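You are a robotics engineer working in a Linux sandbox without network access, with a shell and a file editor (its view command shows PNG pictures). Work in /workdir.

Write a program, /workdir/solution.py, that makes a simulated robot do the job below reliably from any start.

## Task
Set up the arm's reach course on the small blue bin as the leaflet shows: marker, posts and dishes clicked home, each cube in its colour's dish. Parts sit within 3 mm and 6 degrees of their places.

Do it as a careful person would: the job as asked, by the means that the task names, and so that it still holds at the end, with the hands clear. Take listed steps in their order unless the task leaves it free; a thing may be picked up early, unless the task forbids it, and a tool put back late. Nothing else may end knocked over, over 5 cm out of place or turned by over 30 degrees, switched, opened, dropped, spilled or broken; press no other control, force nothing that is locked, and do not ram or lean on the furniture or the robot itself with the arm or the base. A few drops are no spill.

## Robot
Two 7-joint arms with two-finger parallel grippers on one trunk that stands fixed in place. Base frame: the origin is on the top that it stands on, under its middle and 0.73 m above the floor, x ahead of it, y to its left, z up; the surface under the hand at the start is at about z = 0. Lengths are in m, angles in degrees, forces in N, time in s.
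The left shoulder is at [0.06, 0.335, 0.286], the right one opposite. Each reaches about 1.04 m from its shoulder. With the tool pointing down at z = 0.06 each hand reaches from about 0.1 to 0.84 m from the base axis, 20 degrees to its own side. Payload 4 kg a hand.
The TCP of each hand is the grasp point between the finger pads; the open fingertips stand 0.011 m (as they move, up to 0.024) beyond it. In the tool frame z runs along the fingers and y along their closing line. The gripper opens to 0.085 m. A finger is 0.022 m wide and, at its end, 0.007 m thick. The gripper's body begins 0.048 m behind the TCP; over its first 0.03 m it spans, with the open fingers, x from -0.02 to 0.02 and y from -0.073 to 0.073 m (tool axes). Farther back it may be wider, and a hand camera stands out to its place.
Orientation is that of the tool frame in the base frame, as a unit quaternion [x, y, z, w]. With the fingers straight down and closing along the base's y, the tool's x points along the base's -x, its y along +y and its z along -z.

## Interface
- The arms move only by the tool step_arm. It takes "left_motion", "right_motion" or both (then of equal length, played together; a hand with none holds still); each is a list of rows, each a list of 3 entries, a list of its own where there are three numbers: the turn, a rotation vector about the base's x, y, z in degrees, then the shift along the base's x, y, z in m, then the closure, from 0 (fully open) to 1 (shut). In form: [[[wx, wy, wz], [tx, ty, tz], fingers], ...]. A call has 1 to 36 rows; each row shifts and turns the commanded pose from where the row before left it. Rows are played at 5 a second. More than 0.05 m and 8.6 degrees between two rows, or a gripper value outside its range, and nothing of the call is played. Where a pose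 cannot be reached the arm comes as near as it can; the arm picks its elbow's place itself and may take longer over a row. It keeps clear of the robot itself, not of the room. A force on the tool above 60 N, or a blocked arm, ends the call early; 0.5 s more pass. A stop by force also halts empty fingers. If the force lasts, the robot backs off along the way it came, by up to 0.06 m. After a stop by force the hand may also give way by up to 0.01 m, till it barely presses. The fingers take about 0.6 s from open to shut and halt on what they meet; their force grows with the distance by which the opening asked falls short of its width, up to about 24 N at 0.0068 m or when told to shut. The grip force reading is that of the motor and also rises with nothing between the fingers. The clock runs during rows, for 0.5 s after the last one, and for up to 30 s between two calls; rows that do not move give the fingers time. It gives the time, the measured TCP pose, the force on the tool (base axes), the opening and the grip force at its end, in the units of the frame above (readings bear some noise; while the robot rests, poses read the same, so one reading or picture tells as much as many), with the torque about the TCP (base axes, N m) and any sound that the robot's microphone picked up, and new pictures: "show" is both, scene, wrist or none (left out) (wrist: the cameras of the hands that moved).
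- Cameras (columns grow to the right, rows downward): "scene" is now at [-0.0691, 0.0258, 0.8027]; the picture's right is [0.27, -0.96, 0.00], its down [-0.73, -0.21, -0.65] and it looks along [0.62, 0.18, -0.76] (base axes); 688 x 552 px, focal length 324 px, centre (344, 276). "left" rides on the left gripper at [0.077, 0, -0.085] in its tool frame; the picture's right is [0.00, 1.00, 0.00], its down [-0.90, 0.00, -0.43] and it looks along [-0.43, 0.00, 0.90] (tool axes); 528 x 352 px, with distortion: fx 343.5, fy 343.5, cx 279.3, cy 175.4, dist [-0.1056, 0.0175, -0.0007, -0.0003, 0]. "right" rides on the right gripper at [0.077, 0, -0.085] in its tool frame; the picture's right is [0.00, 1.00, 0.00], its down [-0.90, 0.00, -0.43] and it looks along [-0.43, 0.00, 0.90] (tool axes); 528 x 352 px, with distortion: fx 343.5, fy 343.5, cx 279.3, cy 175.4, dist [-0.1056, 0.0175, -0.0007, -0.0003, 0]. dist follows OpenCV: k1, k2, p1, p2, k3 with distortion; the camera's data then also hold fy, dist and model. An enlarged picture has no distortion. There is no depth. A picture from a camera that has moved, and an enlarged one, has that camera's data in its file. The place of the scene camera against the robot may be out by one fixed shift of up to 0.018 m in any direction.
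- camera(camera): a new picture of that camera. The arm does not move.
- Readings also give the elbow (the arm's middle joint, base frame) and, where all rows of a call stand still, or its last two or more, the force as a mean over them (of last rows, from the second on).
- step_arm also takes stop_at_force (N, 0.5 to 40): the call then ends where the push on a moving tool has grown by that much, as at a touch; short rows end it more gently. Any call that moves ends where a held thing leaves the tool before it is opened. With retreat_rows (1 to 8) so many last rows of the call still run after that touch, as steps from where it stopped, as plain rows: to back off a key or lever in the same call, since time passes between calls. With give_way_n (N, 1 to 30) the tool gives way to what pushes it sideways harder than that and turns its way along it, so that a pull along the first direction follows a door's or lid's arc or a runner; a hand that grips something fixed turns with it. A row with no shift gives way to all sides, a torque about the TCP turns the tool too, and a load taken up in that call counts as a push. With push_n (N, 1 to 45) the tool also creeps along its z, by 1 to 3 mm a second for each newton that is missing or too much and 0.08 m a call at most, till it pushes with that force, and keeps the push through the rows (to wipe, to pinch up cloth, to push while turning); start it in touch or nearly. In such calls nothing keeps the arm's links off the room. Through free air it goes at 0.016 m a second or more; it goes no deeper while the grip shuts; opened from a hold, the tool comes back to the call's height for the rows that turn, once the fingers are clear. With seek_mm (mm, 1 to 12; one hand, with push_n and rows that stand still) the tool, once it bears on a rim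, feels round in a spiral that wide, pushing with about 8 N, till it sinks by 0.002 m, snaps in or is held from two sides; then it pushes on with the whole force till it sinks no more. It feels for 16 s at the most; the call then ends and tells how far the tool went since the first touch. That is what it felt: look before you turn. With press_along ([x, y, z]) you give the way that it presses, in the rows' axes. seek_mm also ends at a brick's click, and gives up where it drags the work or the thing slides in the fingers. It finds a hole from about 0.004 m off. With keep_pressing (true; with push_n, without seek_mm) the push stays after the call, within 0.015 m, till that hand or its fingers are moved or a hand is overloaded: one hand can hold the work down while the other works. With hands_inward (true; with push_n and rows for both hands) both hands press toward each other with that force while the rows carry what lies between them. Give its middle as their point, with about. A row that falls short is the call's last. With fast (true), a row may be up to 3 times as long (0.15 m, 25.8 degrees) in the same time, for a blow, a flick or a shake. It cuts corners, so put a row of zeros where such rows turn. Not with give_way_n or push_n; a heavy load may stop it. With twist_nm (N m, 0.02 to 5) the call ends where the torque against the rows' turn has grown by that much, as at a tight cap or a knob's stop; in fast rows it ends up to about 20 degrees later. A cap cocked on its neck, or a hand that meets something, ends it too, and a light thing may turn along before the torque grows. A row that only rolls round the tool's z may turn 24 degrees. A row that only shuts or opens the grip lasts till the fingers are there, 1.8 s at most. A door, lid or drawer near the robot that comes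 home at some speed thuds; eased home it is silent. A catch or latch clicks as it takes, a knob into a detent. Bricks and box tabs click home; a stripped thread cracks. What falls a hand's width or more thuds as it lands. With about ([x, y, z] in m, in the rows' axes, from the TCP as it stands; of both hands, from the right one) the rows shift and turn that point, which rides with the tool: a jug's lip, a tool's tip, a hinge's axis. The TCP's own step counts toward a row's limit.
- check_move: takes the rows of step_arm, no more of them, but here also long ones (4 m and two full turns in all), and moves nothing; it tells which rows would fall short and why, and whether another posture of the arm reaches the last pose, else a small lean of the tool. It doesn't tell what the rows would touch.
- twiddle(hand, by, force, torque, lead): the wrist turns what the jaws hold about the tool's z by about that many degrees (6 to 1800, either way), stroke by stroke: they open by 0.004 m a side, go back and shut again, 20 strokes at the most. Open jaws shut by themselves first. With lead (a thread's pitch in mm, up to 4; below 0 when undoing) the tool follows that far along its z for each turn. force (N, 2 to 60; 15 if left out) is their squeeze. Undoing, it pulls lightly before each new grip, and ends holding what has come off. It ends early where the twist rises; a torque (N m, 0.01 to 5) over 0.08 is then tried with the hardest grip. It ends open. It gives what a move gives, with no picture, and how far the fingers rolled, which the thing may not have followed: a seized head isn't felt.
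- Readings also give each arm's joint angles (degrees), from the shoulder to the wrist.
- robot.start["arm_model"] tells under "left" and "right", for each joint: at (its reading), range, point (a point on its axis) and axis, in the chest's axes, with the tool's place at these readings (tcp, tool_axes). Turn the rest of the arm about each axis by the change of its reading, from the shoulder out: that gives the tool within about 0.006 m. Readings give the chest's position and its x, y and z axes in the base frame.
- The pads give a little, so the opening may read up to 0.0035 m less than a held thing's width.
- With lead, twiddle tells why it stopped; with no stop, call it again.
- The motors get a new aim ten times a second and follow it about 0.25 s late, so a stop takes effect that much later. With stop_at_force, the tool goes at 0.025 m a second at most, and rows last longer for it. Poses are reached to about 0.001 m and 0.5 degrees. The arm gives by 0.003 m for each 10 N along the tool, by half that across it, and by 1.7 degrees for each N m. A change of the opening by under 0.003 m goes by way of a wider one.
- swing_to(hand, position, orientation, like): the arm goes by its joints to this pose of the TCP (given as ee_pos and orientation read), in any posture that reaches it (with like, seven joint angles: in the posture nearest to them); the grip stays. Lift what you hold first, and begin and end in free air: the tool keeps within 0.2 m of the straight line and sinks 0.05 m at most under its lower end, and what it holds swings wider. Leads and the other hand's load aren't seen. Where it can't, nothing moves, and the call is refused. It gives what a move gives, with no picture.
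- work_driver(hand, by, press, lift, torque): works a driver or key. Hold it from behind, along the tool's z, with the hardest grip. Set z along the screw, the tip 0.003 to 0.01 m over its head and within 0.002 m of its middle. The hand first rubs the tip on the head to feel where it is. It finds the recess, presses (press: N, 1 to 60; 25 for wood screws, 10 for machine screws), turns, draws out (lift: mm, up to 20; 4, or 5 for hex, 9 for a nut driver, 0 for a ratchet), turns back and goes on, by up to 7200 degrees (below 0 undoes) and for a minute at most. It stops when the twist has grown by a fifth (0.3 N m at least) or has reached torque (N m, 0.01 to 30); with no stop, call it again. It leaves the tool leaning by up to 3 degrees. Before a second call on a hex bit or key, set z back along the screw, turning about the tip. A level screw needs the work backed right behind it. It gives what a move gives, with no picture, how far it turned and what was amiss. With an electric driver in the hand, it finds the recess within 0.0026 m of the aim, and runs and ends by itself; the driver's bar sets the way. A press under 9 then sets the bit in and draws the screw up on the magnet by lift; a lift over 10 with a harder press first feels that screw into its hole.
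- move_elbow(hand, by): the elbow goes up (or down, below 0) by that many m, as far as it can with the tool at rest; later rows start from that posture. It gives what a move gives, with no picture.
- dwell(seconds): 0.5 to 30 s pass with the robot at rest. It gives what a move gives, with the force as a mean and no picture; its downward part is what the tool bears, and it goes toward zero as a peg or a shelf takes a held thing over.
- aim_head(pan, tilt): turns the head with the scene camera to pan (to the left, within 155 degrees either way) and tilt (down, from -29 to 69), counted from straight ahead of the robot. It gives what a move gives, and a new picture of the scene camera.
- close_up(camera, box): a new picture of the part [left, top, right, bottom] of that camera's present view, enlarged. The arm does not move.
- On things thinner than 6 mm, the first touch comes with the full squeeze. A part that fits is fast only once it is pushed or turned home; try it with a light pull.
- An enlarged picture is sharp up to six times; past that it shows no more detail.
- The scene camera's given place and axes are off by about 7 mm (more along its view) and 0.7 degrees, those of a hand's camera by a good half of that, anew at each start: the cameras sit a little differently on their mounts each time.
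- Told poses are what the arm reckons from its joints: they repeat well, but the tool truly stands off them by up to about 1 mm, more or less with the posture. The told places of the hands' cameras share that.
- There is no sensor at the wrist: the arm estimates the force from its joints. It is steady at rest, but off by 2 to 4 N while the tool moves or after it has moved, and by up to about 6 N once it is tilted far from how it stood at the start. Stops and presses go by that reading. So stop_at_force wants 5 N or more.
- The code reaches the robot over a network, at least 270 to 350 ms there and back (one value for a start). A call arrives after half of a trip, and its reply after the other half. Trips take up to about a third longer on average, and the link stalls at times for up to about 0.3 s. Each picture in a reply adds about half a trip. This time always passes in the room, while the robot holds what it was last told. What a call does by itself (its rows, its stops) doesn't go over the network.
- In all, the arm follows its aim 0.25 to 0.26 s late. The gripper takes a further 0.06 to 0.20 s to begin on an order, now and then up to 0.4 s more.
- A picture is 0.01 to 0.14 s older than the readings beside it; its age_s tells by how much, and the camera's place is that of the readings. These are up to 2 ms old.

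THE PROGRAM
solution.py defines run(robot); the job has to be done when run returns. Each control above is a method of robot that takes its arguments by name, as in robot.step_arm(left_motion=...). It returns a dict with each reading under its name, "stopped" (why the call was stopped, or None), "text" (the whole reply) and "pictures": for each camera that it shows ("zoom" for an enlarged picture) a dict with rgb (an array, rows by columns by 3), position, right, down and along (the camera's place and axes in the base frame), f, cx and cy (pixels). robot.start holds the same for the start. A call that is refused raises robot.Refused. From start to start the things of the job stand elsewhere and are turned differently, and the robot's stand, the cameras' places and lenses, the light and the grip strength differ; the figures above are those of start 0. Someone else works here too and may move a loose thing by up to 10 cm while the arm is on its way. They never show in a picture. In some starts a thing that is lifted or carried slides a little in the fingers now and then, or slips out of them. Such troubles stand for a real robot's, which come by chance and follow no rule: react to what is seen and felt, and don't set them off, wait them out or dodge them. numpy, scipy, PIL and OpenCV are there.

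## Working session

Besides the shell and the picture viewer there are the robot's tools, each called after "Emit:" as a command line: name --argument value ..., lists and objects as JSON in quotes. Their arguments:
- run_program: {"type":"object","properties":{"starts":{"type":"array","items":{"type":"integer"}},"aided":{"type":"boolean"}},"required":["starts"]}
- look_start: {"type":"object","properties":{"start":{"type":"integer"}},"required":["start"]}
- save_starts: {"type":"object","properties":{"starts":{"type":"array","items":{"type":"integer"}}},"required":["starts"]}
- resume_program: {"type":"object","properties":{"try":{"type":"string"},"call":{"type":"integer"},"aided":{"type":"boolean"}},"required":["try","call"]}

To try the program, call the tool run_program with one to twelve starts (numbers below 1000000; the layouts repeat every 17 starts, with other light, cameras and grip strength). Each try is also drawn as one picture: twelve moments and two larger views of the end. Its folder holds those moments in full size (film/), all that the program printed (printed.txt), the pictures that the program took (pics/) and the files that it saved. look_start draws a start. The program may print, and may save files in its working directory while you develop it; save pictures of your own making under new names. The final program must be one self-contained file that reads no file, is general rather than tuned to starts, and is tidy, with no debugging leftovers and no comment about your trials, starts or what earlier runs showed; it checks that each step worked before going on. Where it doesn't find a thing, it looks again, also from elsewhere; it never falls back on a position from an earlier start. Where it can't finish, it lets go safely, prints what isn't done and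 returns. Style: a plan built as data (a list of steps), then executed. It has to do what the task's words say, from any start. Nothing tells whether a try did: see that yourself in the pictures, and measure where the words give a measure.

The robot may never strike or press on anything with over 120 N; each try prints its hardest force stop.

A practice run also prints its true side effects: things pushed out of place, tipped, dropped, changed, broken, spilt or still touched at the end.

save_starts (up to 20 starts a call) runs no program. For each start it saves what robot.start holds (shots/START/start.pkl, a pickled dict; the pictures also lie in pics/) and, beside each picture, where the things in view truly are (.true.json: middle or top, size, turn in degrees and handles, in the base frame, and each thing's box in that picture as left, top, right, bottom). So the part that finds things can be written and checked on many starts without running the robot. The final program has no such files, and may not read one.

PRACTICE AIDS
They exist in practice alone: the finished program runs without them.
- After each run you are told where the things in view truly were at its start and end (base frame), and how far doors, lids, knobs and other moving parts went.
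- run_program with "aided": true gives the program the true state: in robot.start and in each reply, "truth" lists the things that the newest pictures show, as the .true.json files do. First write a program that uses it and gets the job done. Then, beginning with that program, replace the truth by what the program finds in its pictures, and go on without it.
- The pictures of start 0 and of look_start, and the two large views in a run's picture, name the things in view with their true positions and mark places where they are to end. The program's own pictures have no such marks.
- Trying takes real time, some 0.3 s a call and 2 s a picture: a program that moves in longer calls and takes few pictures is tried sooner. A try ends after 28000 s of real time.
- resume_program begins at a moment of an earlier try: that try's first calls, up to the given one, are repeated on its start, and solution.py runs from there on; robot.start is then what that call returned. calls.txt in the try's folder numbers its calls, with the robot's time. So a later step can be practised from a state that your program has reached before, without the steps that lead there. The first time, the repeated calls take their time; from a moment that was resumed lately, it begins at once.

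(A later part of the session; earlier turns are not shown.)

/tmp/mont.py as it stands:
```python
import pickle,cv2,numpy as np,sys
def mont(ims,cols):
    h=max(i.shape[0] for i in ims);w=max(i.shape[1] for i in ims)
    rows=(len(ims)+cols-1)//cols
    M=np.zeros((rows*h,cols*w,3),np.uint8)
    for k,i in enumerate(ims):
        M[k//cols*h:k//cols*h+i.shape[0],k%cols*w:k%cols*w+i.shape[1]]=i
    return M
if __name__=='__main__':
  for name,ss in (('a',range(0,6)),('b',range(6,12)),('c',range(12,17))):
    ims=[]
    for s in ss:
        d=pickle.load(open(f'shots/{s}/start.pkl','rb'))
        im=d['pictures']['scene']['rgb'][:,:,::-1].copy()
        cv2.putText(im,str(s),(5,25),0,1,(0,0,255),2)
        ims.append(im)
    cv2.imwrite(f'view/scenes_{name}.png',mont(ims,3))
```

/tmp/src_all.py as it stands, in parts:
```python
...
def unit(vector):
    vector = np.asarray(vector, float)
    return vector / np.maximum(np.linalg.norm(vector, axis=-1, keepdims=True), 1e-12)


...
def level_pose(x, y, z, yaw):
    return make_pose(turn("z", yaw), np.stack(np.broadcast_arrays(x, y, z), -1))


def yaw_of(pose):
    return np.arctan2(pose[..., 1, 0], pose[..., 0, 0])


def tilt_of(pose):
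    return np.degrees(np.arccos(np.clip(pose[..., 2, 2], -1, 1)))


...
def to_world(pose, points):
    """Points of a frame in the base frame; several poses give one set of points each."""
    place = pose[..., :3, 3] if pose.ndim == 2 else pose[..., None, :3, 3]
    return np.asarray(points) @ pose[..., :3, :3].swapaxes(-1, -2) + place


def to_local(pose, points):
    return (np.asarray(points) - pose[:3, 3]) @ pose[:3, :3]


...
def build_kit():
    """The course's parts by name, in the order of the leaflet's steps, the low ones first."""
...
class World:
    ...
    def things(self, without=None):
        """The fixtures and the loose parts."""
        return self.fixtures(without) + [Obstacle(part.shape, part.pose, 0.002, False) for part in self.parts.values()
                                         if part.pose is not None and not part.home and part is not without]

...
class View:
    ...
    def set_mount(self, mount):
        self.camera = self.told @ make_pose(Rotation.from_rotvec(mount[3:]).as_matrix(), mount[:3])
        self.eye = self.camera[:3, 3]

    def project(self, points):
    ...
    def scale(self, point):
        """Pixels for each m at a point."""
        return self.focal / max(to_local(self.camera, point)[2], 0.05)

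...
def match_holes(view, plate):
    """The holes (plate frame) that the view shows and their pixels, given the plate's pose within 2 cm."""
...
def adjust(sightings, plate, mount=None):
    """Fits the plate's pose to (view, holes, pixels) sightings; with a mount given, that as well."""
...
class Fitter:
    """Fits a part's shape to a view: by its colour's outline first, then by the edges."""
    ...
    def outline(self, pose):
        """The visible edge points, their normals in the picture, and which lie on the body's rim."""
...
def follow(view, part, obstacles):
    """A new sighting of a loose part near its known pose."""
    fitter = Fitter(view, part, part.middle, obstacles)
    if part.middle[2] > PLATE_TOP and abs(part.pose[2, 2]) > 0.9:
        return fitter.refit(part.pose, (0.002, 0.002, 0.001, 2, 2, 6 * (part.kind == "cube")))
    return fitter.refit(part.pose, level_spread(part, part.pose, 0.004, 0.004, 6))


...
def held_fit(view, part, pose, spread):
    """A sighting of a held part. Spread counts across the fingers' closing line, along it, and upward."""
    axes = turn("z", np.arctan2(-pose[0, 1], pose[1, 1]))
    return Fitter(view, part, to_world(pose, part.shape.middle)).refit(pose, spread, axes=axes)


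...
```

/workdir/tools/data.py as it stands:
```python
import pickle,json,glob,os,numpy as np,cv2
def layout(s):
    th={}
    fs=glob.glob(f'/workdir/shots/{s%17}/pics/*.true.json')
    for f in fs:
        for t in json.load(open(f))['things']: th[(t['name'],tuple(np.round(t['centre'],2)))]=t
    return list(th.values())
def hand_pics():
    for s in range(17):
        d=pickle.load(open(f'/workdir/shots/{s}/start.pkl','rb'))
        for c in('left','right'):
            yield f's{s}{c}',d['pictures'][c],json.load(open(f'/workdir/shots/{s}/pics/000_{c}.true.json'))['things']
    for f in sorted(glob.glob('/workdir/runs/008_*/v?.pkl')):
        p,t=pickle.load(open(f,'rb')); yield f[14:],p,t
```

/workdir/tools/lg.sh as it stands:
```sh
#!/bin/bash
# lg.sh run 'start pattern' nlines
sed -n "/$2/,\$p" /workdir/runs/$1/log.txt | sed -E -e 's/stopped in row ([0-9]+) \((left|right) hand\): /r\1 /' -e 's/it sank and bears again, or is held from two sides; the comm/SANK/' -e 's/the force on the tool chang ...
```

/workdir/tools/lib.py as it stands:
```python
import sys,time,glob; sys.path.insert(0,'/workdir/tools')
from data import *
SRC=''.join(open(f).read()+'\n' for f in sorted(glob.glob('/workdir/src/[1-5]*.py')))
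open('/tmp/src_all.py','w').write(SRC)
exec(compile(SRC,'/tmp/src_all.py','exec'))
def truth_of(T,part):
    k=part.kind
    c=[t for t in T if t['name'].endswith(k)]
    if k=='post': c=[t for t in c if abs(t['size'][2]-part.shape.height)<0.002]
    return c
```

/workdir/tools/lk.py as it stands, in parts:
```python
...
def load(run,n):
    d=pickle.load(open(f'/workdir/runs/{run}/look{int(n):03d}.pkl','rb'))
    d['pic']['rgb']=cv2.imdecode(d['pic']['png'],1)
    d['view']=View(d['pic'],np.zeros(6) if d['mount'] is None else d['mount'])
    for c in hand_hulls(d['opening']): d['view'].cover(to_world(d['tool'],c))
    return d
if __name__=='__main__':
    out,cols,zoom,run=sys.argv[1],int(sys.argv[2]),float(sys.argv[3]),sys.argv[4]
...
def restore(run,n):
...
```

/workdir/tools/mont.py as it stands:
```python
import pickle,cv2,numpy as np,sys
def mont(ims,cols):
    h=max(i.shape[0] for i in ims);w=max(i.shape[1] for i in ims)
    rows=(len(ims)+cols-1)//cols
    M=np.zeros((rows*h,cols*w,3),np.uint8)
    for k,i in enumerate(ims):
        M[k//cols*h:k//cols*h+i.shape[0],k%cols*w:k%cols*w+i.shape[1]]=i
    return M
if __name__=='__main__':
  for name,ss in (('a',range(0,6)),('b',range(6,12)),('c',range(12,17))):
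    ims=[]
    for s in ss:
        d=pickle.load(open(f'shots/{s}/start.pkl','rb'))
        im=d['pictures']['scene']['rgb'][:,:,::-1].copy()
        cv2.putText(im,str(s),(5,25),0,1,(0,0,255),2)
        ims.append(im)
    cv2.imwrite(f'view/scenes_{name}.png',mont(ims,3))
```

```bash
cd /workdir && tools/lg.sh 011_start44 'put in the start marker' 40 200; echo ...; grep -n "SETBACK" runs/011_start44/log.txt; cat > /tmp/t1.py <<'E'
import sys; sys.path.insert(0,'/workdir/tools')
from lk import *
last=None
for f in sorted(glob.glob('/workdir/runs/011_start44/look*.pkl')):
    d=pickle.load(open(f,'rb')); T=d['truth']
    o=[(t['name'][-5:],t['centre'],t['yaw'],t.get('tilt')) for t in T if t['name'] in('peg plate','small bin lid','small bin','small blue bin')]
    if len(o)>=2 and o!=last: print(f[-7:-4],o,d['plate'][:3,3].round(4)); last=o
E
OMP_NUM_THREADS=1 python3 /tmp/t1.py | head -30
```

```text
  87.5 == put in the start marker #27 cpu9
  87.5  move start marker left lean50 cost2.6 spare16 
[009] 100.9    aim ok s0.78 at[0.443,0.034,0.016] err[4.0,2.3,0.0] tilt90.0/90 moved [5.3,3.9,0.0]
[010] 105.7    aim ok s0.78 at[0.444,0.035,0.016] err[5.3,3.3,0.0] tilt90.0/90 moved [1.4,1.0,0.0]
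 110.5    closed 0.0312 32.9 [1.7,0.0,0.1]
[011] 110.5    noted [0.32,0.3] [0.0,0.0,0.0] t-e[-0.0,0.6,6.2] tilt90.0/90
[012] 120.0    plate True 7 [-0.3,0.4,-2.9] -0.09 z0.1330
[013] 124.8    plate True 2 [0.5,0.2,-0.0] -0.06 z0.1330
 131.7    pushed 17 - before [0.7,-0.0] vs landing [-0.0,-0.5,-3.1] nostop
 134.0    pushed 17 - before [0.1,-0.3] vs landing [0.1,-0.4,-3.1] 
 137.3    pushed 27 - before [0.2,-0.3] vs landing [0.2,-0.4,-3.1] nostop
 143.9    pushed 17 - before [0.2,0.6] vs landing [0.6,-0.3,-3.2] nostop
 146.3    pushed 17 - before [0.5,1.3] vs landing [0.5,-0.4,-3.1] 
 149.6    pushed 27 - before [0.5,1.5] vs landing [0.6,-0.3,-3.1] nostop
 154.6    pushed 17 - before [-0.1,1.0] vs landing [0.5,1.6,6.6] 
 156.8    pushed 17 - before [0.4,0.3] vs landing [0.6,1.9,6.6] 
 159.9    pushed 27 - before [0.6,0.3] vs landing [0.6,1.7,4.8] 
 166.3    pushed 17 - before [-0.1,0.1] vs landing [0.1,-1.5,-3.7] nostop
 168.7    pushed 17 - before [1.4,-0.8] vs landing [0.1,-1.6,-3.9] 
 172.0    pushed 27 - before [1.4,-0.7] vs landing [-0.1,-1.5,-4.0] nostop
 177.2    pushed 17 - before [-0.8,0.3] vs landing [1.2,-0.8,4.9] 
 179.5    pushed 17 - before [-0.2,0.3] vs landing [1.2,-0.6,4.7] 
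 182.4    pushed 27 - before [0.0,0.4] vs landing [1.4,-0.2,4.7] 
 187.4    pushed 17 - before [-0.3,-0.9] vs landing [-1.0,0.5,4.1] 
 190.5    pushed 17 - before [0.1,-0.3] vs landing [-1.3,0.9,-4.1] 
 193.6    pushed 27 - before [0.1,0.4] vs landing [-1.2,1.0,-4.0] nostop
 198.9    pushed 17 - before [0.3,-0.7] vs landing [1.7,0.4,4.9] 
 201.3    pushed 17 - before [0.2,-0.3] vs landing [2.1,0.2,4.9] 
 204.3    pushed 27 - before [0.6,-0.4] vs landing [1.4,0.5,4.9] 
 209.2    pushed 17 - before [0.1,-0.4] vs landing [-1.5,-2.4,4.9] 
 211.6    pushed 17 - before [-0.1,-0.1] vs landing [-1.3,-2.3,5.0] 
 214.8    pushed 27 - before [0.1,-0.2] vs landing [-0.7,-2.6,4.8] 
 219.8    pushed 17 - before [-1.1,-0.3] vs landing [1.2,-1.8,4.9] 
 222.0    pushed 17 - before [0.0,0.5] vs landing [1.7,-2.1,4.8] 
 225.0    pushed 27 - before [0.4,0.1] vs landing [2.2,-2.1,4.7] 
 231.2    pushed 17 - before [-0.8,-0.2] vs landing [-1.7,1.2,-4.0] nostop
 233.7    pushed 17 - before [-0.2,-1.0] vs landing [-1.5,0.9,-3.9] 
 237.0    pushed 27 - before [-0.1,-1.1] vs landing [-1.2,1.1,-3.9] nostop
 242.3    pushed 17 - before [0.6,0.5] vs landing [1.7,2.6,4.7] 
 244.7    pushed 17 - before [0.5,0.6] vs landing [1.7,2.8,4.6] 
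...
85: 333.9 !! SETBACK the start marker does not go into its seat
003 [('plate', [0.522, 0.298, 0.125], 45.0, 0), ('n lid', [0.52, 0.3, 0.119], 45.0, 0), ('l bin', [0.52, 0.3, 0.063], 45.0, 0)] [0.5306 0.3068 0.133 ]
010 [('l bin', [0.52, 0.3, 0.063], 45.0, 0), ('n lid', [0.52, 0.3, 0.119], 45.0, 0), ('plate', [0.522, 0.298, 0.125], 45.0, 0)] [0.52   0.3003 0.1359]
012 [('plate', [0.522, 0.298, 0.125], 45.0, 0), ('n lid', [0.52, 0.3, 0.119], 45.0, 0), ('l bin', [0.52, 0.3, 0.063], 45.0, 0)] [0.52   0.3003 0.1359]
014 [('plate', [0.52, 0.3, 0.124], 46.0, 0), ('n lid', [0.523, 0.298, 0.119], 45.0, 0), ('l bin', [0.523, 0.298, 0.063], 45.0, 0)] [0.5202 0.3009 0.133 ]
015 [('l bin', [0.523, 0.298, 0.063], 45.0, 0), ('n lid', [0.523, 0.298, 0.119], 45.0, 0), ('plate', [0.52, 0.3, 0.124], 46.0, 0)] [0.5202 0.3009 0.133 ]
017 [('plate', [0.52, 0.3, 0.124], 46.0, 0), ('n lid', [0.523, 0.298, 0.119], 45.0, 0), ('l bin', [0.523, 0.298, 0.063], 45.0, 0)] [0.5202 0.3009 0.133 ]
021 [('plate', [0.519, 0.299, 0.124], 46.0, 0), ('n lid', [0.522, 0.298, 0.119], 45.0, 0), ('l bin', [0.522, 0.298, 0.063], 45.0, 0)] [0.5176 0.3034 0.1331]
023 [('l bin', [0.522, 0.298, 0.063], 45.0, 0), ('n lid', [0.522, 0.298, 0.119], 45.0, 0), ('plate', [0.519, 0.299, 0.124], 46.0, 0)] [0.5158 0.3027 0.1331]
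025 [('plate', [0.519, 0.299, 0.124], 46.0, 0), ('n lid', [0.522, 0.298, 0.119], 45.0, 0), ('l bin', [0.522, 0.298, 0.063], 45.0, 0)] [0.5158 0.3027 0.1331]
027 [('plate', [0.519, 0.299, 0.124], 46.0, 0), ('n lid', [0.522, 0.297, 0.119], 45.0, 0), ('l bin', [0.522, 0.297, 0.063], 45.0, 0)] [0.5181 0.3026 0.1331]
028 [('plate', [0.519, 0.296, 0.124], 46.0, 0), ('n lid', [0.522, 0.295, 0.119], 45.0, 0), ('l bin', [0.522, 0.295, 0.063], 45.0, 0)] [0.5181 0.3026 0.1331]
030 [('l bin', [0.522, 0.295, 0.063], 45.0, 0), ('n lid', [0.522, 0.295, 0.119], 45.0, 0), ('plate', [0.519, 0.296, 0.124], 46.0, 0)] [0.5172 0.2992 0.1331]
032 [('plate', [0.519, 0.296, 0.124], 46.0, 0), ('n lid', [0.522, 0.295, 0.119], 45.0, 0), ('l bin', [0.522, 0.295, 0.063], 45.0, 0)] [0.5172 0.2992 0.1331]
039 [('l bin', [0.522, 0.295, 0.063], 45.0, 0), ('plate', [0.519, 0.296, 0.124], 46.0, 0), ('n lid', [0.522, 0.295, 0.119], 45.0, 0)] [0.5157 0.2984 0.1331]
040 [('plate', [0.519, 0.296, 0.124], 46.0, 0), ('n lid', [0.522, 0.295, 0.119], 45.0, 0), ('l bin', [0.522, 0.295, 0.063], 45.0, 0)] [0.5157 0.2984 0.1331]
042 [('plate', [0.519, 0.296, 0.124], 46.0, 0), ('n lid', [0.522, 0.294, 0.119], 45.0, 0), ('l bin', [0.522, 0.294, 0.063], 45.0, 0)] [0.5176 0.2985 0.1337]
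045 [('l bin', [0.522, 0.294, 0.063], 45.0, 0), ('n lid', [0.522, 0.294, 0.119], 45.0, 0), ('plate', [0.519, 0.296, 0.124], 46.0, 0)] [0.517  0.2982 0.133 ]
046 [('plate', [0.519, 0.296, 0.124], 46.0, 0), ('n lid', [0.522, 0.294, 0.119], 45.0, 0), ('l bin', [0.522, 0.294, 0.063], 45.0, 0)] [0.517  0.2982 0.133 ]
049 [('n lid', [0.522, 0.294, 0.119], 45.0, 0), ('plate', [0.519, 0.296, 0.124], 46.0, 0), ('l bin', [0.522, 0.294, 0.063], 45.0, 0)] [0.5162 0.2973 0.133 ]
050 [('l bin', [0.522, 0.294, 0.063], 45.0, 0), ('n lid', [0.522, 0.294, 0.119], 45.0, 0), ('plate', [0.519, 0.296, 0.124], 46.0, 0)] [0.5162 0.2973 0.133 ]
051 [('n lid', [0.522, 0.294, 0.119], 45.0, 0), ('plate', [0.519, 0.296, 0.124], 46.0, 0), ('l bin', [0.522, 0.294, 0.063], 45.0, 0)] [0.5162 0.2973 0.133 ]
052 [('l bin', [0.522, 0.294, 0.063], 45.0, 0), ('n lid', [0.522, 0.294, 0.119], 45.0, 0), ('plate', [0.519, 0.296, 0.124], 46.0, 0)] [0.5162 0.2973 0.133 ]
054 [('plate', [0.519, 0.296, 0.124], 46.0, 0), ('n lid', [0.522, 0.294, 0.119], 45.0, 0), ('l bin', [0.522, 0.294, 0.063], 45.0, 0)] [0.5162 0.2973 0.133 ]
057 [('n lid', [0.522, 0.294, 0.119], 45.0, 0), ('plate', [0.519, 0.296, 0.124], 46.0, 0), ('l bin', [0.522, 0.294, 0.063], 45.0, 0)] [0.5169 0.2981 0.1331]
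058 [('l bin', [0.522, 0.294, 0.063], 45.0, 0), ('n lid', [0.522, 0.294, 0.119], 45.0, 0), ('plate', [0.519, 0.296, 0.124], 46.0, 0)] [0.5169 0.2981 0.1331]
060 [('plate', [0.519, 0.296, 0.124], 46.0, 0), ('n lid', [0.522, 0.294, 0.119], 45.0, 0), ('l bin', [0.522, 0.294, 0.063], 45.0, 0)] [0.5169 0.2981 0.1331]
066 [('l bin', [0.522, 0.294, 0.063], 45.0, 0), ('n lid', [0.522, 0.294, 0.119], 45.0, 0), ('plate', [0.519, 0.296, 0.124], 46.0, 0)] [0.516  0.2971 0.1331]
068 [('plate', [0.519, 0.296, 0.124], 46.0, 0), ('n lid', [0.522, 0.294, 0.119], 45.0, 0), ('l bin', [0.522, 0.294, 0.063], 45.0, 0)] [0.516  0.2971 0.1331]
070 [('plate', [0.519, 0.296, 0.124], 46.0, 0), ('n lid', [0.522, 0.294, 0.119], 45.0, 0), ('l bin', [0.523, 0.294, 0.063], 45.0, 0)] [0.5166 0.2969 0.1331]
071 [('n lid', [0.522, 0.294, 0.119], 45.0, 0), ('plate', [0.519, 0.296, 0.124], 46.0, 0)] [0.517  0.2964 0.133 ]
```

```bash
cd /workdir && grep -n "look01[2-4]" runs/011_start44/log.txt; sed -n '46,66p' runs/011_start44/calls.txt; OMP_NUM_THREADS=1 python3 tools/lk.py /tmp/a.png 3 1 011_start44 9 10 11 12 13 14; python3 - <<'E'
import pickle
for n in (13,14):
    d=pickle.load(open(f'/workdir/runs/011_start44/look0{n}.pkl','rb'))
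    for t in d['truth']:
        if any(k in t['name'] for k in('plate','bin','marker')): print(n,t)
    print(d['tool'].round(4))
E
```

```text
24: 120.0   look012 #40
26: 124.8   look013 #42
87: 359.9   look014 #144
46 134.0 s step_arm
47 136.2 s step_arm
48 137.3 s step_arm
49 139.1 s step_arm
50 142.9 s step_arm
51 143.9 s step_arm
52 146.3 s step_arm
53 148.5 s step_arm
54 149.6 s step_arm
55 151.4 s step_arm
56 154.6 s step_arm
57 156.8 s step_arm
58 159.9 s step_arm
59 161.4 s step_arm
60 165.2 s step_arm
61 166.3 s step_arm
62 168.7 s step_arm
63 170.9 s step_arm
64 172.0 s step_arm
65 173.8 s step_arm
66 177.2 s step_arm
13 {'name': 'start marker', 'centre': [0.616, 0.267, 0.163], 'size': [0.032, 0.032, 0.03], 'yaw': -101.0, 'tilt': 0, 'foot_top_z': [0.148, 0.178]}
13 {'name': 'peg plate', 'centre': [0.522, 0.298, 0.125], 'size': [0.132, 0.238, 0.016], 'yaw': 45.0, 'tilt': 0, 'foot_top_z': [0.117, 0.133]}
13 {'name': 'small bin lid', 'centre': [0.52, 0.3, 0.119], 'size': [0.221, 0.351, 0.018], 'yaw': 45.0, 'tilt': 0, 'foot_top_z': [0.11, 0.128]}
13 {'name': 'small bin', 'centre': [0.52, 0.3, 0.063], 'size': [0.214, 0.348, 0.126], 'yaw': 45.0, 'tilt': 0, 'foot_top_z': [0.0, 0.126]}
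[[-0.0117 -0.9999 -0.0117  0.6161]
 [-0.642   0.0165 -0.7665  0.2774]
 [ 0.7666 -0.0015 -0.6421  0.1823]
 [ 0.      0.      0.      1.    ]]
14 {'name': 'start marker', 'centre': [0.37, -0.015, 0.015], 'size': [0.032, 0.032, 0.03], 'yaw': -161.0, 'tilt': 0, 'foot_top_z': [0.0, 0.03]}
14 {'name': 'peg plate', 'centre': [0.52, 0.3, 0.124], 'size': [0.132, 0.238, 0.016], 'yaw': 46.0, 'tilt': 0, 'foot_top_z': [0.116, 0.132]}
14 {'name': 'small bin lid', 'centre': [0.523, 0.298, 0.119], 'size': [0.221, 0.351, 0.018], 'yaw': 45.0, 'tilt': 0, 'foot_top_z': [0.11, 0.128]}
14 {'name': 'small bin', 'centre': [0.523, 0.298, 0.063], 'size': [0.214, 0.348, 0.126], 'yaw': 45.0, 'tilt': 0, 'foot_top_z': [0.0, 0.126]}
[[-0.8637 -0.5041  0.001   0.3684]
 [-0.5041  0.8637 -0.0039 -0.0161]
 [ 0.001  -0.0039 -1.      0.1405]
 [ 0.      0.      0.      1.    ]]
```

View /tmp/a.png

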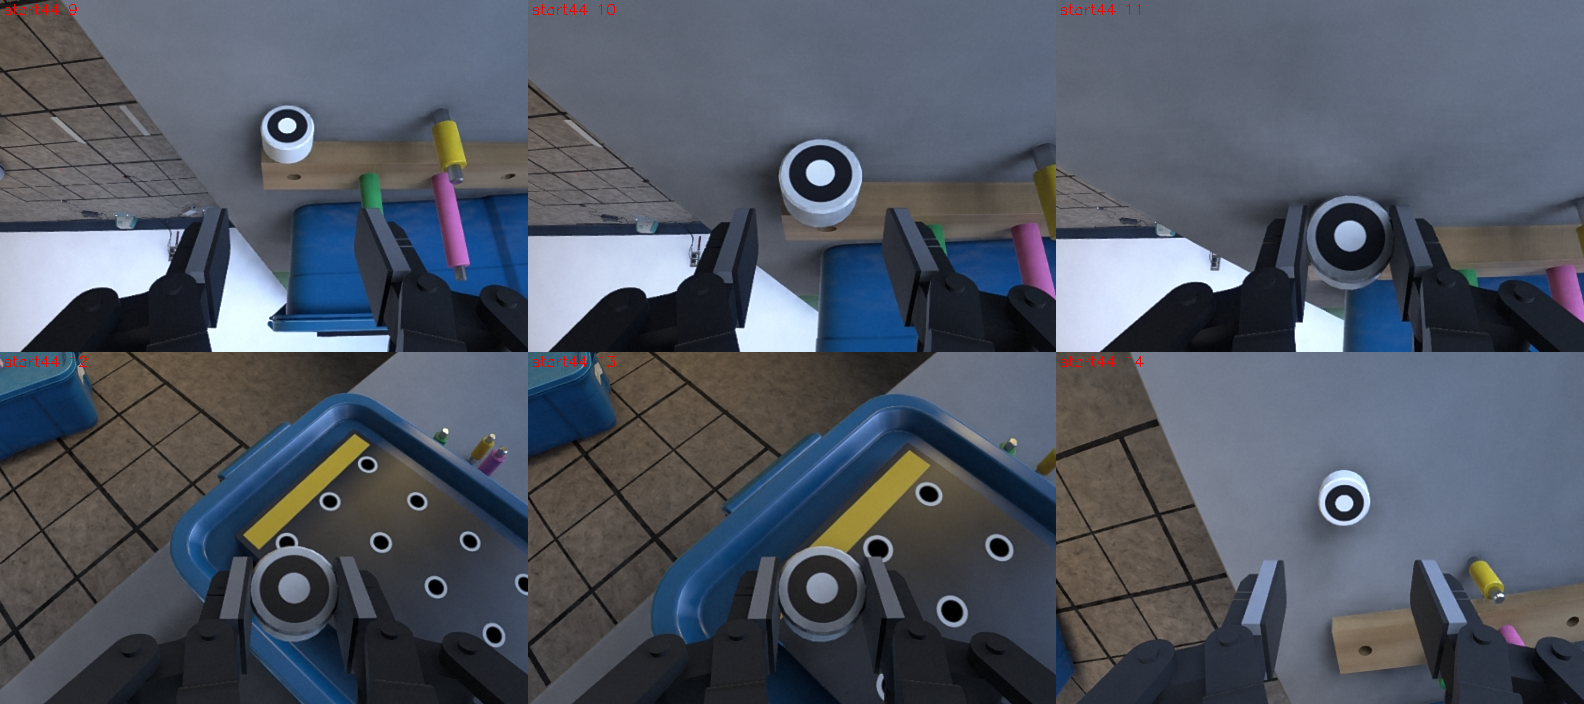

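```bash
cd /workdir && cp solution.py /tmp/solution_dev_011.py && cat > solution.py <<'E'
import numpy as np
def run(robot):
    def show(tag, r):
        T={t['name']:t for t in r.get('truth') or []}
        print(tag, 'z',r['left_ee_pos'],'F',r['left_force'],'w',r['left_grip_width'],'heard',r.get('heard'),'stop',str(r['stopped'])[:40],
              [(k[-6:],T[k]['centre'],T[k]['yaw'],T[k]['tilt']) for k in('start marker','peg plate','small bin lid') if k in T])
    show('start',robot.start)
    r=robot.step_arm(left_motion=[[[0,0,0],[0,0,-0.004],1.0]]*3,show='wrist'); show('a',r)
    for k in range(9):
        r=robot.step_arm(left_motion=[[[0,0,0],[0,0,-0.002],1.0]]+[[[0,0,0],[0,0,0],1.0]]*2,show='wrist'); show('d%d'%k,r)
    r=robot.step_arm(left_motion=[[[0,0,0],[0,0,0.005],1.0]]*6,show='wrist'); show('up',r)
E
```

```text
(no output)
```

Emit:
resume_program --try "011_start44" --call 43 --aided true

```text
start 44: the program ran to its end; ended at 145 s after 11 calls; force stops 0; side effects: course marker is still touched; picture: runs/012_start44/film.png
truly, at the start (base frame, m): target cube middle [0.788, 0.49, 0.016], turned -87.0 degrees; target cube middle [0.676, 0.476, 0.016], turned 131.0 degrees; target cube middle [0.728, 0.514, 0.016], turned 151.0 degrees; target cube middle [0.517, 0.674, 0.016], turned 0.0 degrees; start marker middle [0.439, 0.032, 0.016], turned 130.0 degrees; target post middle [0.371, 0.103, 0.025], turned -127.0 degrees; target dish middle [0.703, 0.377, 0.012], turned 66.0 degrees; target post middle [0.44, 0.114, 0.038], turned 39.0 degrees; target dish middle [0.606, 0.512, 0.012], turned 145.0 degrees; target post middle [0.332, 0.251, 0.045], turned 39.0 degrees; target dish middle [0.432, 0.552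, 0.012], turned 30.0 degrees; target post middle [0.404, 0.16, 0.052], turned 39.0 degrees; target dish middle [0.8, 0.402, 0.012], turned -42.0 degrees; peg plate middle [0.522, 0.298, 0.125], turned 45.0 degrees; small bin lid middle [0.52, 0.3, 0.119], turned 45.0 degrees; post holder middle [0.404, 0.16, 0.009], turned 39.0 degrees
truly, at the end (base frame, m): target cube middle [0.788, 0.49, 0.016], turned -87.0 degrees; target cube middle [0.676, 0.476, 0.016], turned 131.0 degrees; target cube middle [0.728, 0.514, 0.016], turned 151.0 degrees; start marker middle [0.617, 0.268, 0.157], turned -101.0 degrees; target post middle [0.371, 0.103, 0.025], turned -127.0 degrees; target post middle [0.44, 0.114, 0.038], turned 39.0 degrees; target dish middle [0.606, 0.512, 0.012], turned 145.0 degrees; target post middle [0.332, 0.251, 0.045], turned 39.0 degrees; target dish middle [0.432, 0.552, 0.012], turned 30.0 degrees; target post middle [0.404, 0.16, 0.052], turned 39.0 degrees; peg plate middle [0.522, 0.299, 0.125], turned 45.0 degrees; small bin lid middle [0.52, 0.301, 0.119], turned 45.0 degrees; small bin middle [0.52, 0.301, 0.063], turned 45.0 degrees; post holder middle [0.404, 0.16, 0.009], turned 39.0 degrees
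2 heard None stop None [('marker', [0.618, 0.268, 0.157], -101.0, 1), (' plate', [0.522, 0.298, 0.125], 45.0, 0), ('in lid', [0.52, 0.3, 0.119], 45.0, 0)]
a z [0.6168, 0.2776, 0.1646] F [-1.0, -4.1, 0.4] w 0.0312 heard None stop None [('marker', [0.617, 0.267, 0.146], -101.0, 1), (' plate', [0.522, 0.298, 0.125], 45.0, 0), ('in lid', [0.52, 0.3, 0.119], 45.0, 0)]
d0 z [0.617, 0.2778, 0.1632] F [-2.6, -4.4, -0.8] w 0.0312 heard None stop None [('marker', [0.617, 0.267, 0.144], -101.0, 1), (' plate', [0.522, 0.298, 0.125], 45.0, 0), ('in lid', [0.52, 0.301, 0.119], 45.0, 0)]
d1 z [0.6171, 0.2779, 0.1613] F [-2.3, -2.7, 1.6] w 0.0312 heard None stop None [('marker', [0.617, 0.267, 0.142], -101.0, 1), (' plate', [0.522, 0.298, 0.125], 45.0, 0), ('in lid', [0.52, 0.301, 0.119], 45.0, 0)]
d2 z [0.6169, 0.2777, 0.1603] F [-1.7, -2.2, 3.8] w 0.0312 heard None stop None [('marker', [0.617, 0.267, 0.141], -101.0, 0), (' plate', [0.522, 0.298, 0.125], 45.0, 0), ('in lid', [0.52, 0.301, 0.119], 45.0, 0)]
d3 z [0.6168, 0.2778, 0.1596] F [-3.2, -2.5, 1.8] w 0.0312 heard None stop None [('marker', [0.617, 0.267, 0.14], -101.0, 0), (' plate', [0.522, 0.298, 0.125], 45.0, 0), ('in lid', [0.52, 0.301, 0.119], 45.0, 0)]
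d4 z [0.6169, 0.278, 0.1587] F [-5.2, -2.3, 5.6] w 0.0312 heard None stop None [('marker', [0.617, 0.267, 0.14], -101.0, 0), (' plate', [0.522, 0.298, 0.125], 45.0, 0), ('in lid', [0.52, 0.301, 0.119], 45.0, 0)]
d5 z [0.617, 0.278, 0.1572] F [-2.2, -2.2, 5.9] w 0.0312 heard None stop None [('marker', [0.617, 0.267, 0.138], -101.0, 0), (' plate', [0.522, 0.298, 0.125], 45.0, 0), ('in lid', [0.52, 0.301, 0.119], 45.0, 0)]
d6 z [0.6171, 0.278, 0.1572] F [-3.2, -2.2, 8.3] w 0.0312 heard None stop None [('marker', [0.617, 0.267, 0.138], -101.0, 0), (' plate', [0.522, 0.298, 0.125], 45.0, 0), ('in lid', [0.52, 0.301, 0.119], 45.0, 0)]
d7 z [0.6172, 0.2781, 0.1571] F [-3.4, -1.2, 12.4] w 0.0312 heard None stop None [('marker', [0.617, 0.267, 0.138], -101.0, 0), (' plate', [0.522, 0.298, 0.125], 45.0, 0), ('in lid', [0.52, 0.301, 0.119], 45.0, 0)]
d8 z [0.6173, 0.2781, 0.1571] F [-4.6, 0.3, 15.2] w 0.0312 heard None stop None [('marker', [0.617, 0.267, 0.138], -101.0, 0), (' plate', [0.522, 0.298, 0.125], 45.0, 0), ('in lid', [0.52, 0.3, 0.119], 45.0, 0)]
up z [0.6176, 0.2785, 0.1769] F [-0.7, -1.9, -1.6] w 0.0312 heard None stop None [('marker', [0.618, 0.268, 0.158], -101.0, 0), (' plate', [0.522, 0.299, 0.125], 45.0, 0), ('in lid', [0.52, 0.301, 0.119], 45.0, 0)]
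```

```bash
cd /workdir && cp /tmp/solution_dev_011.py solution.py; grep -h calibrated runs/0*/log.txt | cut -c1-150; cat > /tmp/t1.py <<'E'
import sys; sys.path.insert(0,'/workdir/tools')
from lk import *
for run in sorted(glob.glob('/workdir/runs/0*/log.txt')):
    L=open(run).read().split('\n'); run=run.split('/')[-2]
    k=[i for i,l in enumerate(L) if 'calibrated left' in l]
    if not k or run<'009': continue
    ns=[int(l.split('look')[1][:3]) for l in L[k[0]-4:k[0]] if '  look' in l]
    ds=[load(run,n) for n in ns]; plate=ds[-1]['plate']
    S=[(d['view'],*match_holes(d['view'],plate)) for d in ds]
    pl=[t for t in ds[-1]['truth'] if t['name']=='small bin lid'][0]['centre'] if ds[-1]['truth'] else None
    p,m,mf=adjust(S,plate,np.zeros(6))
    print(run,[len(s[1]) for s in S],[round(float(np.linalg.norm(s[0].eye-p[:3,3])),2) for s in S],[round(float(np.degrees(np.arccos(-s[0].camera[2,2])))) for s in S],p[:3,3].round(4),pl,(m[:3]*1e3).round(1),np.degrees(m[3:]).round(2),round(mf,2))
E
OMP_NUM_THREADS=1 python3 /tmp/t1.py
```

```text
  63.3 calibrated left [2.4, 1.2, -1.9] [-0.11  0.38 -0.71] plate [0.5898 0.2296 0.134 ] 45.71
  74.4 calibrated left [2.1, -1.2, -0.2] [-0.39  0.34 -0.46] plate [0.5903 0.2306 0.1335] 45.05
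  72.0 calibrated left [0.4, 2.5, -6.7] [0.33 0.28 0.44] plate [0.5896 0.2301 0.1341] 44.67
  56.7 calibrated left [-0.4, -1.1, -11.2] [-0.31  0.1  -0.72] plate [0.5899 0.2292 0.1337] 45.7
  63.1 calibrated left [2.2, 0.5, -2.0] [-0.23  0.41 -0.57] plate [0.5896 0.2294 0.134 ] 45.57
  72.8 calibrated left [-2.7, 1.5, 3.3] [ 0.03  0.2  -0.1 ] plate [0.5909 0.2292 0.1332] 45.28
 149.4 calibrated right [-1.7, -2.2, 1.1] [ 0.09  0.36 -0.53] plate [0.5898 0.2304 0.1337] 45.12
  61.9 calibrated left [2.0, -1.6, -0.1] [-0.46  0.35 -0.45] plate [0.5903 0.2306 0.1334] 45.05
  56.3 calibrated left [-0.4, -1.3, -11.1] [-0.34  0.09 -0.77] plate [0.5899 0.2291 0.1337] 45.75
  63.2 calibrated left [2.5, 1.3, -1.8] [-0.08  0.38 -0.74] plate [0.5898 0.2296 0.1339] 45.74
  71.2 calibrated left [-0.6, -0.7, -3.2] [ 0.5   0.27 -0.18] plate [0.5896 0.2303 0.1339] 45.29
 147.5 calibrated right [-2.0, -3.0, 0.9] [-0.3   0.24  0.44] plate [0.5914 0.2307 0.1337] 45.23
  76.4 calibrated left [-6.7, 5.6, -2.2] [0.53 0.48 0.69] plate [0.52   0.3003 0.1359] 44.49
009_start0 [15, 15, 12, 15] [0.36, 0.27, 0.22, 0.3] [7, 7, 40, 33] [0.5898 0.2296 0.134 ] [0.59, 0.23, 0.119] [ 2.4  1.2 -1.9] [-0.11  0.38 -0.71] 0.11
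009_start12 [15, 15, 12, 15] [0.36, 0.27, 0.22, 0.3] [7, 7, 40, 29] [0.5903 0.2306 0.1335] [0.59, 0.23, 0.119] [ 2.1 -1.2 -0.2] [-0.39  0.34 -0.46] 0.05
009_start2 [15, 15, 12, 15] [0.37, 0.28, 0.23, 0.31] [6, 7, 22, 29] [0.5896 0.2301 0.1341] [0.59, 0.23, 0.119] [ 0.4  2.5 -6.7] [0.33 0.28 0.44] 0.04
009_start6 [15, 15, 12, 15] [0.37, 0.28, 0.23, 0.31] [7, 7, 40, 33] [0.5899 0.2292 0.1337] [0.59, 0.23, 0.119] [ -0.4  -1.1 -11.2] [-0.31  0.1  -0.72] 0.12
010_start0 [15, 15, 12, 15] [0.36, 0.27, 0.22, 0.3] [7, 7, 40, 33] [0.5896 0.2294 0.134 ] [0.59, 0.23, 0.119] [ 2.2  0.5 -2. ] [-0.23  0.41 -0.57] 0.08
010_start1 [15, 15, 12, 15] [0.36, 0.27, 0.22, 0.3] [7, 7, 22, 29] [0.5909 0.2292 0.1332] [0.59, 0.23, 0.119] [-2.7  1.5  3.3] [ 0.03  0.2  -0.1 ] 0.09
010_start12 [15, 15, 12, 15] [0.36, 0.27, 0.22, 0.3] [7, 8, 40, 33] [0.5903 0.2306 0.1334] [0.59, 0.23, 0.119] [ 2.  -1.6 -0.1] [-0.46  0.35 -0.45] 0.04
010_start6 [15, 15, 12, 15] [0.37, 0.28, 0.23, 0.31] [7, 7, 40, 33] [0.5899 0.2291 0.1337] [0.59, 0.23, 0.119] [ -0.4  -1.3 -11.1] [-0.34  0.09 -0.77] 0.13
011_start0 [15, 15, 12, 15] [0.36, 0.27, 0.22, 0.3] [7, 7, 40, 33] [0.5898 0.2296 0.1339] [0.59, 0.23, 0.119] [ 2.5  1.3 -1.8] [-0.08  0.38 -0.74] 0.12
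011_start35 [15, 15, 12, 15] [0.36, 0.27, 0.22, 0.3] [6, 7, 22, 30] [0.5896 0.2303 0.1339] [0.59, 0.23, 0.119] [-0.6 -0.7 -3.2] [ 0.5   0.27 -0.18] 0.05
011_start44 [15, 15, 12, 15] [0.36, 0.27, 0.22, 0.3] [6, 7, 22, 29] [0.52   0.3003 0.1359] [0.52, 0.3, 0.119] [-6.7  5.6 -2.2] [0.53 0.48 0.69] 0.15
```

```bash
cd /workdir && cat > tools/t_mount.py <<'E'
import sys,re; sys.path.insert(0,'/workdir/tools')
from lk import *
import lib
def adj(sightings, plate, zt, lw):
    def misfit(values):
        pose = level_pose(*values[:4]); errors=[np.array([(values[2]-zt)/lw]),values[4:] / np.repeat([0.01, 0.02], 3)]
        for view, holes, pixels in sightings:
            view.set_mount(values[4:]); errors.append((view.project(to_world(pose, holes)) - pixels).ravel() / 0.4)
        return np.concatenate(errors)
    v=least_squares(misfit,np.concatenate([plate[:3,3],[yaw_of(plate)],np.zeros(6)]),x_scale=0.001).x
    return v, 0.4*np.median(np.abs(misfit(v)))
for run in sys.argv[1:]:
    L=open(f'/workdir/runs/{run}/log.txt').read().split('\n')
    k=[i for i,l in enumerate(L) if 'calibrated left' in l]
    ns=[int(l.split('look')[1][:3]) for l in L[k[0]-4:k[0]] if '  look' in l]
    ds=[load(run,n) for n in ns]; plate=ds[-1]['plate']
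    S=[(d['view'],*match_holes(d['view'],plate)) for d in ds]
    mounts={'old':adjust(S,plate,np.zeros(6))[1]}
    for nm,zt in (('133',.133),('1337',.1337)):
        v,mf=adj(S,plate,zt,1e-5); mounts[nm]=v[4:]; print(run,nm,v[:3].round(4),(v[4:7]*1e3).round(1),np.degrees(v[7:]).round(2),round(mf,2))
    res={m:{'aim':[], 'hand':[]} for m in mounts}; name=None
    for i,l in enumerate(L):
        if ' move ' in l: name=' '.join(l.split()[2:4])
        if ('   aim ok' in l or '   noted' in l) and '  look' in L[i-1]:
            J,d=restore(run,int(L[i-1].split('look')[1][:3])); part=J.world.parts[name]
            if d['side']!='left': continue
            for m,mt in mounts.items():
                d['view'].set_mount(mt)
                if 'aim' in l: s=follow(d['view'],part,J.world.things(without=part))
                else: s=held_fit(d['view'],part,d['tool']@d['grip'],(0.003,0.002,0,0,0,0))
                c=to_world(s.pose,[0,0,part.shape.height/2]); t=min(truth_of(d['truth'],part) or [{'centre':[9,9,9]}],key=lambda t:np.linalg.norm(c-t['centre']))
                fw=unit(d['tool'][:3,0]*(1,1,0)); e=(c-t['centre'])*1e3
                if np.linalg.norm(e)<12: res[m]['aim' if 'aim' in l else 'hand'].append([e@fw,e@d['tool'][:3,1],s.score])
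    for m in mounts: print('   ',m,*[f"{k} mean{np.mean(v,0).round(2)} sd{np.std(v,0)[:2].round(2)} max{np.abs(v).max(0)[:2].round(1)}" for k,v in res[m].items()])
E
(OMP_NUM_THREADS=1 python3 tools/t_mount.py 011_start44 011_start0 > /tmp/o1 2>&1 &  OMP_NUM_THREADS=1 python3 tools/t_mount.py 011_start35 010_start6 010_start12 > /tmp/o2 2>&1; wait); cat /tmp/o1 /tmp/o2
```

```text
011_start44 133 [0.5202 0.2998 0.133 ] [-5.4  4.9  0.3] [ 0.38  0.45 -0.79] 0.42
011_start44 1337 [0.5201 0.2999 0.1337] [-5.7  5.1 -0.3] [ 0.42  0.45 -0.41] 0.32
    old aim mean[-1.39 -0.46  0.85] sd[1.24 0.56] max[6.2 1.9] hand mean[-1.8  -0.5   0.72] sd[1.55 0.78] max[7.  1.9]
    133 aim mean[-1.21  0.53  0.93] sd[1.21 0.53] max[5.9 1.6] hand mean[-1.18  0.75  0.8 ] sd[1.77 0.71] max[7.3 2. ]
    1337 aim mean[-1.27  0.28  0.93] sd[1.2  0.51] max[6.  1.2] hand mean[-1.36  0.42  0.78] sd[1.66 0.71] max[7.  1.8]
011_start0 133 [0.5898 0.2296 0.133 ] [ 3.9  0.8 -1. ] [-0.17  0.07 -0.5 ] 0.22
011_start0 1337 [0.5898 0.2296 0.1337] [ 2.8  1.2 -1.6] [-0.1   0.3  -0.68] 0.12
    old aim mean[-0.59  0.33  0.92] sd[0.5  0.58] max[1.4 1.4] hand mean[-0.72  0.15  0.83] sd[0.61 0.57] max[2.  1.3]
    133 aim mean[-0.34  0.8   0.91] sd[0.53 0.6 ] max[1.1 1.9] hand mean[-0.24  0.64  0.84] sd[0.59 0.46] max[1.1 1.5]
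    1337 aim mean[-0.55  0.45  0.91] sd[0.5  0.58] max[1.2 1.6] hand mean[-0.61  0.24  0.85] sd[0.6  0.47] max[1.9 1. ]
011_start35 133 [0.5897 0.2302 0.133 ] [-0.5 -1.2 -2.5] [ 0.41  0.28 -0.49] 0.11
011_start35 1337 [0.5896 0.2302 0.1337] [-0.6 -0.8 -3.1] [ 0.48  0.27 -0.23] 0.06
    old aim mean[-0.71 -0.27  0.91] sd[0.43 0.49] max[1.3 0.9] hand mean[-0.98  0.1   0.8 ] sd[0.85 0.38] max[2.  0.9]
    133 aim mean[-0.5  -0.04  0.91] sd[0.41 0.5 ] max[1.1 1.2] hand mean[-0.55  0.41  0.81] sd[0.74 0.44] max[1.3 1.4]
    1337 aim mean[-0.67 -0.23  0.91] sd[0.42 0.49] max[1.3 1. ] hand mean[-0.9   0.15  0.8 ] sd[0.84 0.38] max[1.8 1. ]
010_start6 133 [0.5899 0.2292 0.133 ] [  0.7  -1.7 -10.6] [-0.41 -0.11 -0.79] 0.19
010_start6 1337 [0.5899 0.2292 0.1337] [ -0.3  -1.2 -11.2] [-0.34  0.07 -0.76] 0.15
    old aim mean[-0.15  0.49  0.88] sd[0.6  0.64] max[1.4 1.4] hand mean[-0.1   0.65  0.81] sd[0.53 0.64] max[1.  1.8]
    133 aim mean[0.07 0.94 0.88] sd[0.61 0.66] max[1.6 2. ] hand mean[0.29 1.24 0.83] sd[0.43 0.62] max[1.3 2.3]
    1337 aim mean[-0.21  0.53  0.88] sd[0.6  0.64] max[1.3 1.5] hand mean[-0.16  0.7   0.81] sd[0.55 0.64] max[1.  1.8]
010_start12 133 [0.5903 0.2306 0.133 ] [ 2.6 -1.9  0.3] [-0.5   0.24 -0.46] 0.12
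010_start12 1337 [0.5903 0.2306 0.1337] [ 1.6 -1.5 -0.3] [-0.43  0.42 -0.45] 0.06
    old aim mean[ 0.29 -0.66  0.94] sd[0.53 0.31] max[1.4 1.3] hand mean[ 0.36 -0.75  0.86] sd[0.62 0.29] max[1.3 1.4]
    133 aim mean[ 0.44 -0.43  0.94] sd[0.53 0.31] max[1.6 1.1] hand mean[ 0.24 -0.5   0.89] sd[1.56 0.32] max[5.5 1.1]
    1337 aim mean[ 0.19 -0.83  0.93] sd[0.53 0.31] max[1.2 1.4] hand mean[ 0.16 -0.96  0.84] sd[0.63 0.3 ] max[1.1 1.7]
```

```bash
cd /workdir && tools/lg.sh 011_start35 'put in the yellow dish' 34 170
```

```text
 349.4 == put in the yellow dish #150 cpu24
 349.4  move yellow dish left lean-20 cost3.0 spare16 
[045] 363.4    aim ok s0.94 at[0.458,0.413,0.012] err[-0.4,-0.5,0.0] tilt0.0/0 moved [-1.0,-0.8,0.0]
[046] 367.8    aim ok s0.94 at[0.458,0.412,0.012] err[-0.4,-1.3,0.0] tilt0.0/0 moved [0.0,-0.9,0.0]
 372.1    closed 0.0524 20.8 [-0.7,2.6,-0.3]
[047] 372.1    noted [0.76,0.77] [0.5,0.0,0.0] t-e[-1.9,0.0,-0.0] tilt0.0/0
[048] 379.4    plate True 4 [-2.3,-0.8,-0.0] 0.13 z0.1330
 379.4    base yellow post True [0.96] [0.3,1.1] at[0.59,0.163,0.146] err[-0.7,0.1,0.0] tilt1.1/0
[049] 384.0    plate True 4 [0.3,-0.5,0.0] 0.02 z0.1330
 389.1    pushed 6 - before [-0.0,0.2] vs landing [0.9,-0.3,8.7] 
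[050] 389.1    slide [0.76,0.75] slid1.1 t-e[-4.7,0.4,1.3] tilt0.1/2
 394.1    pushed 6 - before [-0.1,0.5] vs landing [0.3,1.6,8.6] 
[051] 394.1    slide [0.78,0.77] slid0.7 t-e[-4.7,-0.0,1.4] tilt0.1/2
 398.9    pushed 6 - before [-0.6,0.5] vs landing [-0.5,-1.6,8.5] 
[052] 398.9    slide [0.76,0.75] slid0.6 t-e[-4.9,-0.3,1.5] tilt0.1/2
 404.0    pushed 6 - before [-0.2,0.3] vs landing [1.9,0.7,8.6] 
[053] 404.0    slide [0.78,0.75] slid1.0 t-e[-4.6,-0.6,1.3] tilt0.4/2
 408.6    pushed 6 - before [-0.2,0.1] vs landing [-1.4,0.7,8.6] 
[054] 408.6    slide [0.74,0.75] slid0.8 t-e[-4.5,-0.4,1.4] tilt0.3/2
 413.3    pushed 6 - before [-0.4,0.9] vs landing [1.2,-0.6,8.7] 
[055] 413.3    slide [0.78,0.77] slid0.9 t-e[-4.0,0.2,1.3] tilt0.2/2
 418.2    pushed 6 - before [-0.1,0.2] vs landing [-2.0,-0.7,8.4] 
[056] 418.2    slide [0.76,0.78] slid0.4 t-e[-5.0,0.2,1.6] tilt0.2/2
 422.7    pushed 6 - before [0.5,0.6] vs landing [2.6,2.0,8.4] 
[057] 422.7    slide [0.73,0.75] slid0.5 t-e[-4.3,-0.3,1.5] tilt0.3/2
 427.4    pushed 6 - before [-0.0,0.4] vs landing [-0.9,2.1,8.6] 
[058] 427.4    slide [0.76,0.77] slid1.1 t-e[-4.2,0.2,1.4] tilt0.2/2
 431.9    pushed 6 - before [-0.2,0.8] vs landing [0.7,-2.4,8.7] 
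[059] 431.9    slide [0.79,0.77] slid0.7 t-e[-4.5,-0.5,1.3] tilt0.2/2
 436.6    pushed 6 - before [-0.9,0.8] vs landing [-1.9,-1.2,8.7] 
[060] 436.6    slide [0.81,0.79] slid0.7 t-e[-4.6,0.3,1.3] tilt0.2/2
 441.6    pushed 6 - before [-0.4,-0.3] vs landing [2.5,-1.7,8.7] 
[061] 441.6    slide [0.78,0.76] slid0.7 t-e[-3.9,-0.1,1.3] tilt0.3/2
 446.6    pushed 6 - before [-0.4,1.0] vs landing [-2.5,1.3,8.6] 
```

```bash
cd /workdir && cat > tools/ov.py <<'E'
"""ov.py out run n ... : held part's model (red: believed) over the picture, enlarged"""
import sys; sys.path.insert(0,'/workdir/tools')
from lk import *
def crop(d,part,poses,size=520):
    v=d['view']; m=v.project(to_world(poses[0],part.shape.middle)); h=int(1.35*max(part.shape.radius*1.1,part.shape.height/2)*v.scale(to_world(poses[0],part.shape.middle)))
    z=size/(2*h); M=np.array([[z,0,-(m[0]-h)*z],[0,z,-(m[1]-h)*z]])
    im=cv2.warpAffine(d['pic']['rgb'][...,::-1].copy(),M,(size,size),flags=cv2.INTER_CUBIC)
    for pose,c in zip(poses,[(0,0,255),(255,0,0),(0,255,0)]):
        o=Fitter(v,part,pose[:3,3]).outline(pose)
        for p in v.project(to_world(pose,o.points)): cv2.circle(im,tuple(np.int32((M@[*p,1]).round())),1,c,-1)
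    return im
if __name__=='__main__':
    ims=[]
    for n in sys.argv[2:]:
        if '_' in n: run=n; continue
        d=load(run,n); part=build_kit()[d['held']]; pose=d['tool']@d['grip']
        s=held_fit(d['view'],part,pose,(0.004,0.002,0.004,0,6,0))
        print(n,round(s.score,2),(to_local(pose,to_world(s.pose,part.shape.middle))-part.shape.middle).round(4)*1e3,tilt_of(np.linalg.inv(pose)@s.pose).round(1))
        im=crop(d,part,[pose,s.pose]); cv2.putText(im,n,(3,14),0,.5,(0,0,255)); ims.append(im)
    cv2.imwrite(sys.argv[1],mont(ims,3))
E
OMP_NUM_THREADS=1 python3 tools/ov.py /tmp/a.png 011_start35 47 48 50
```

```text
47 0.84 [0.5 0.  0. ] 0.5
48 0.84 [-2.8 -0.2  0.8] 3.2
50 0.85 [-2.7 -0.2  0.5] 3.2
```

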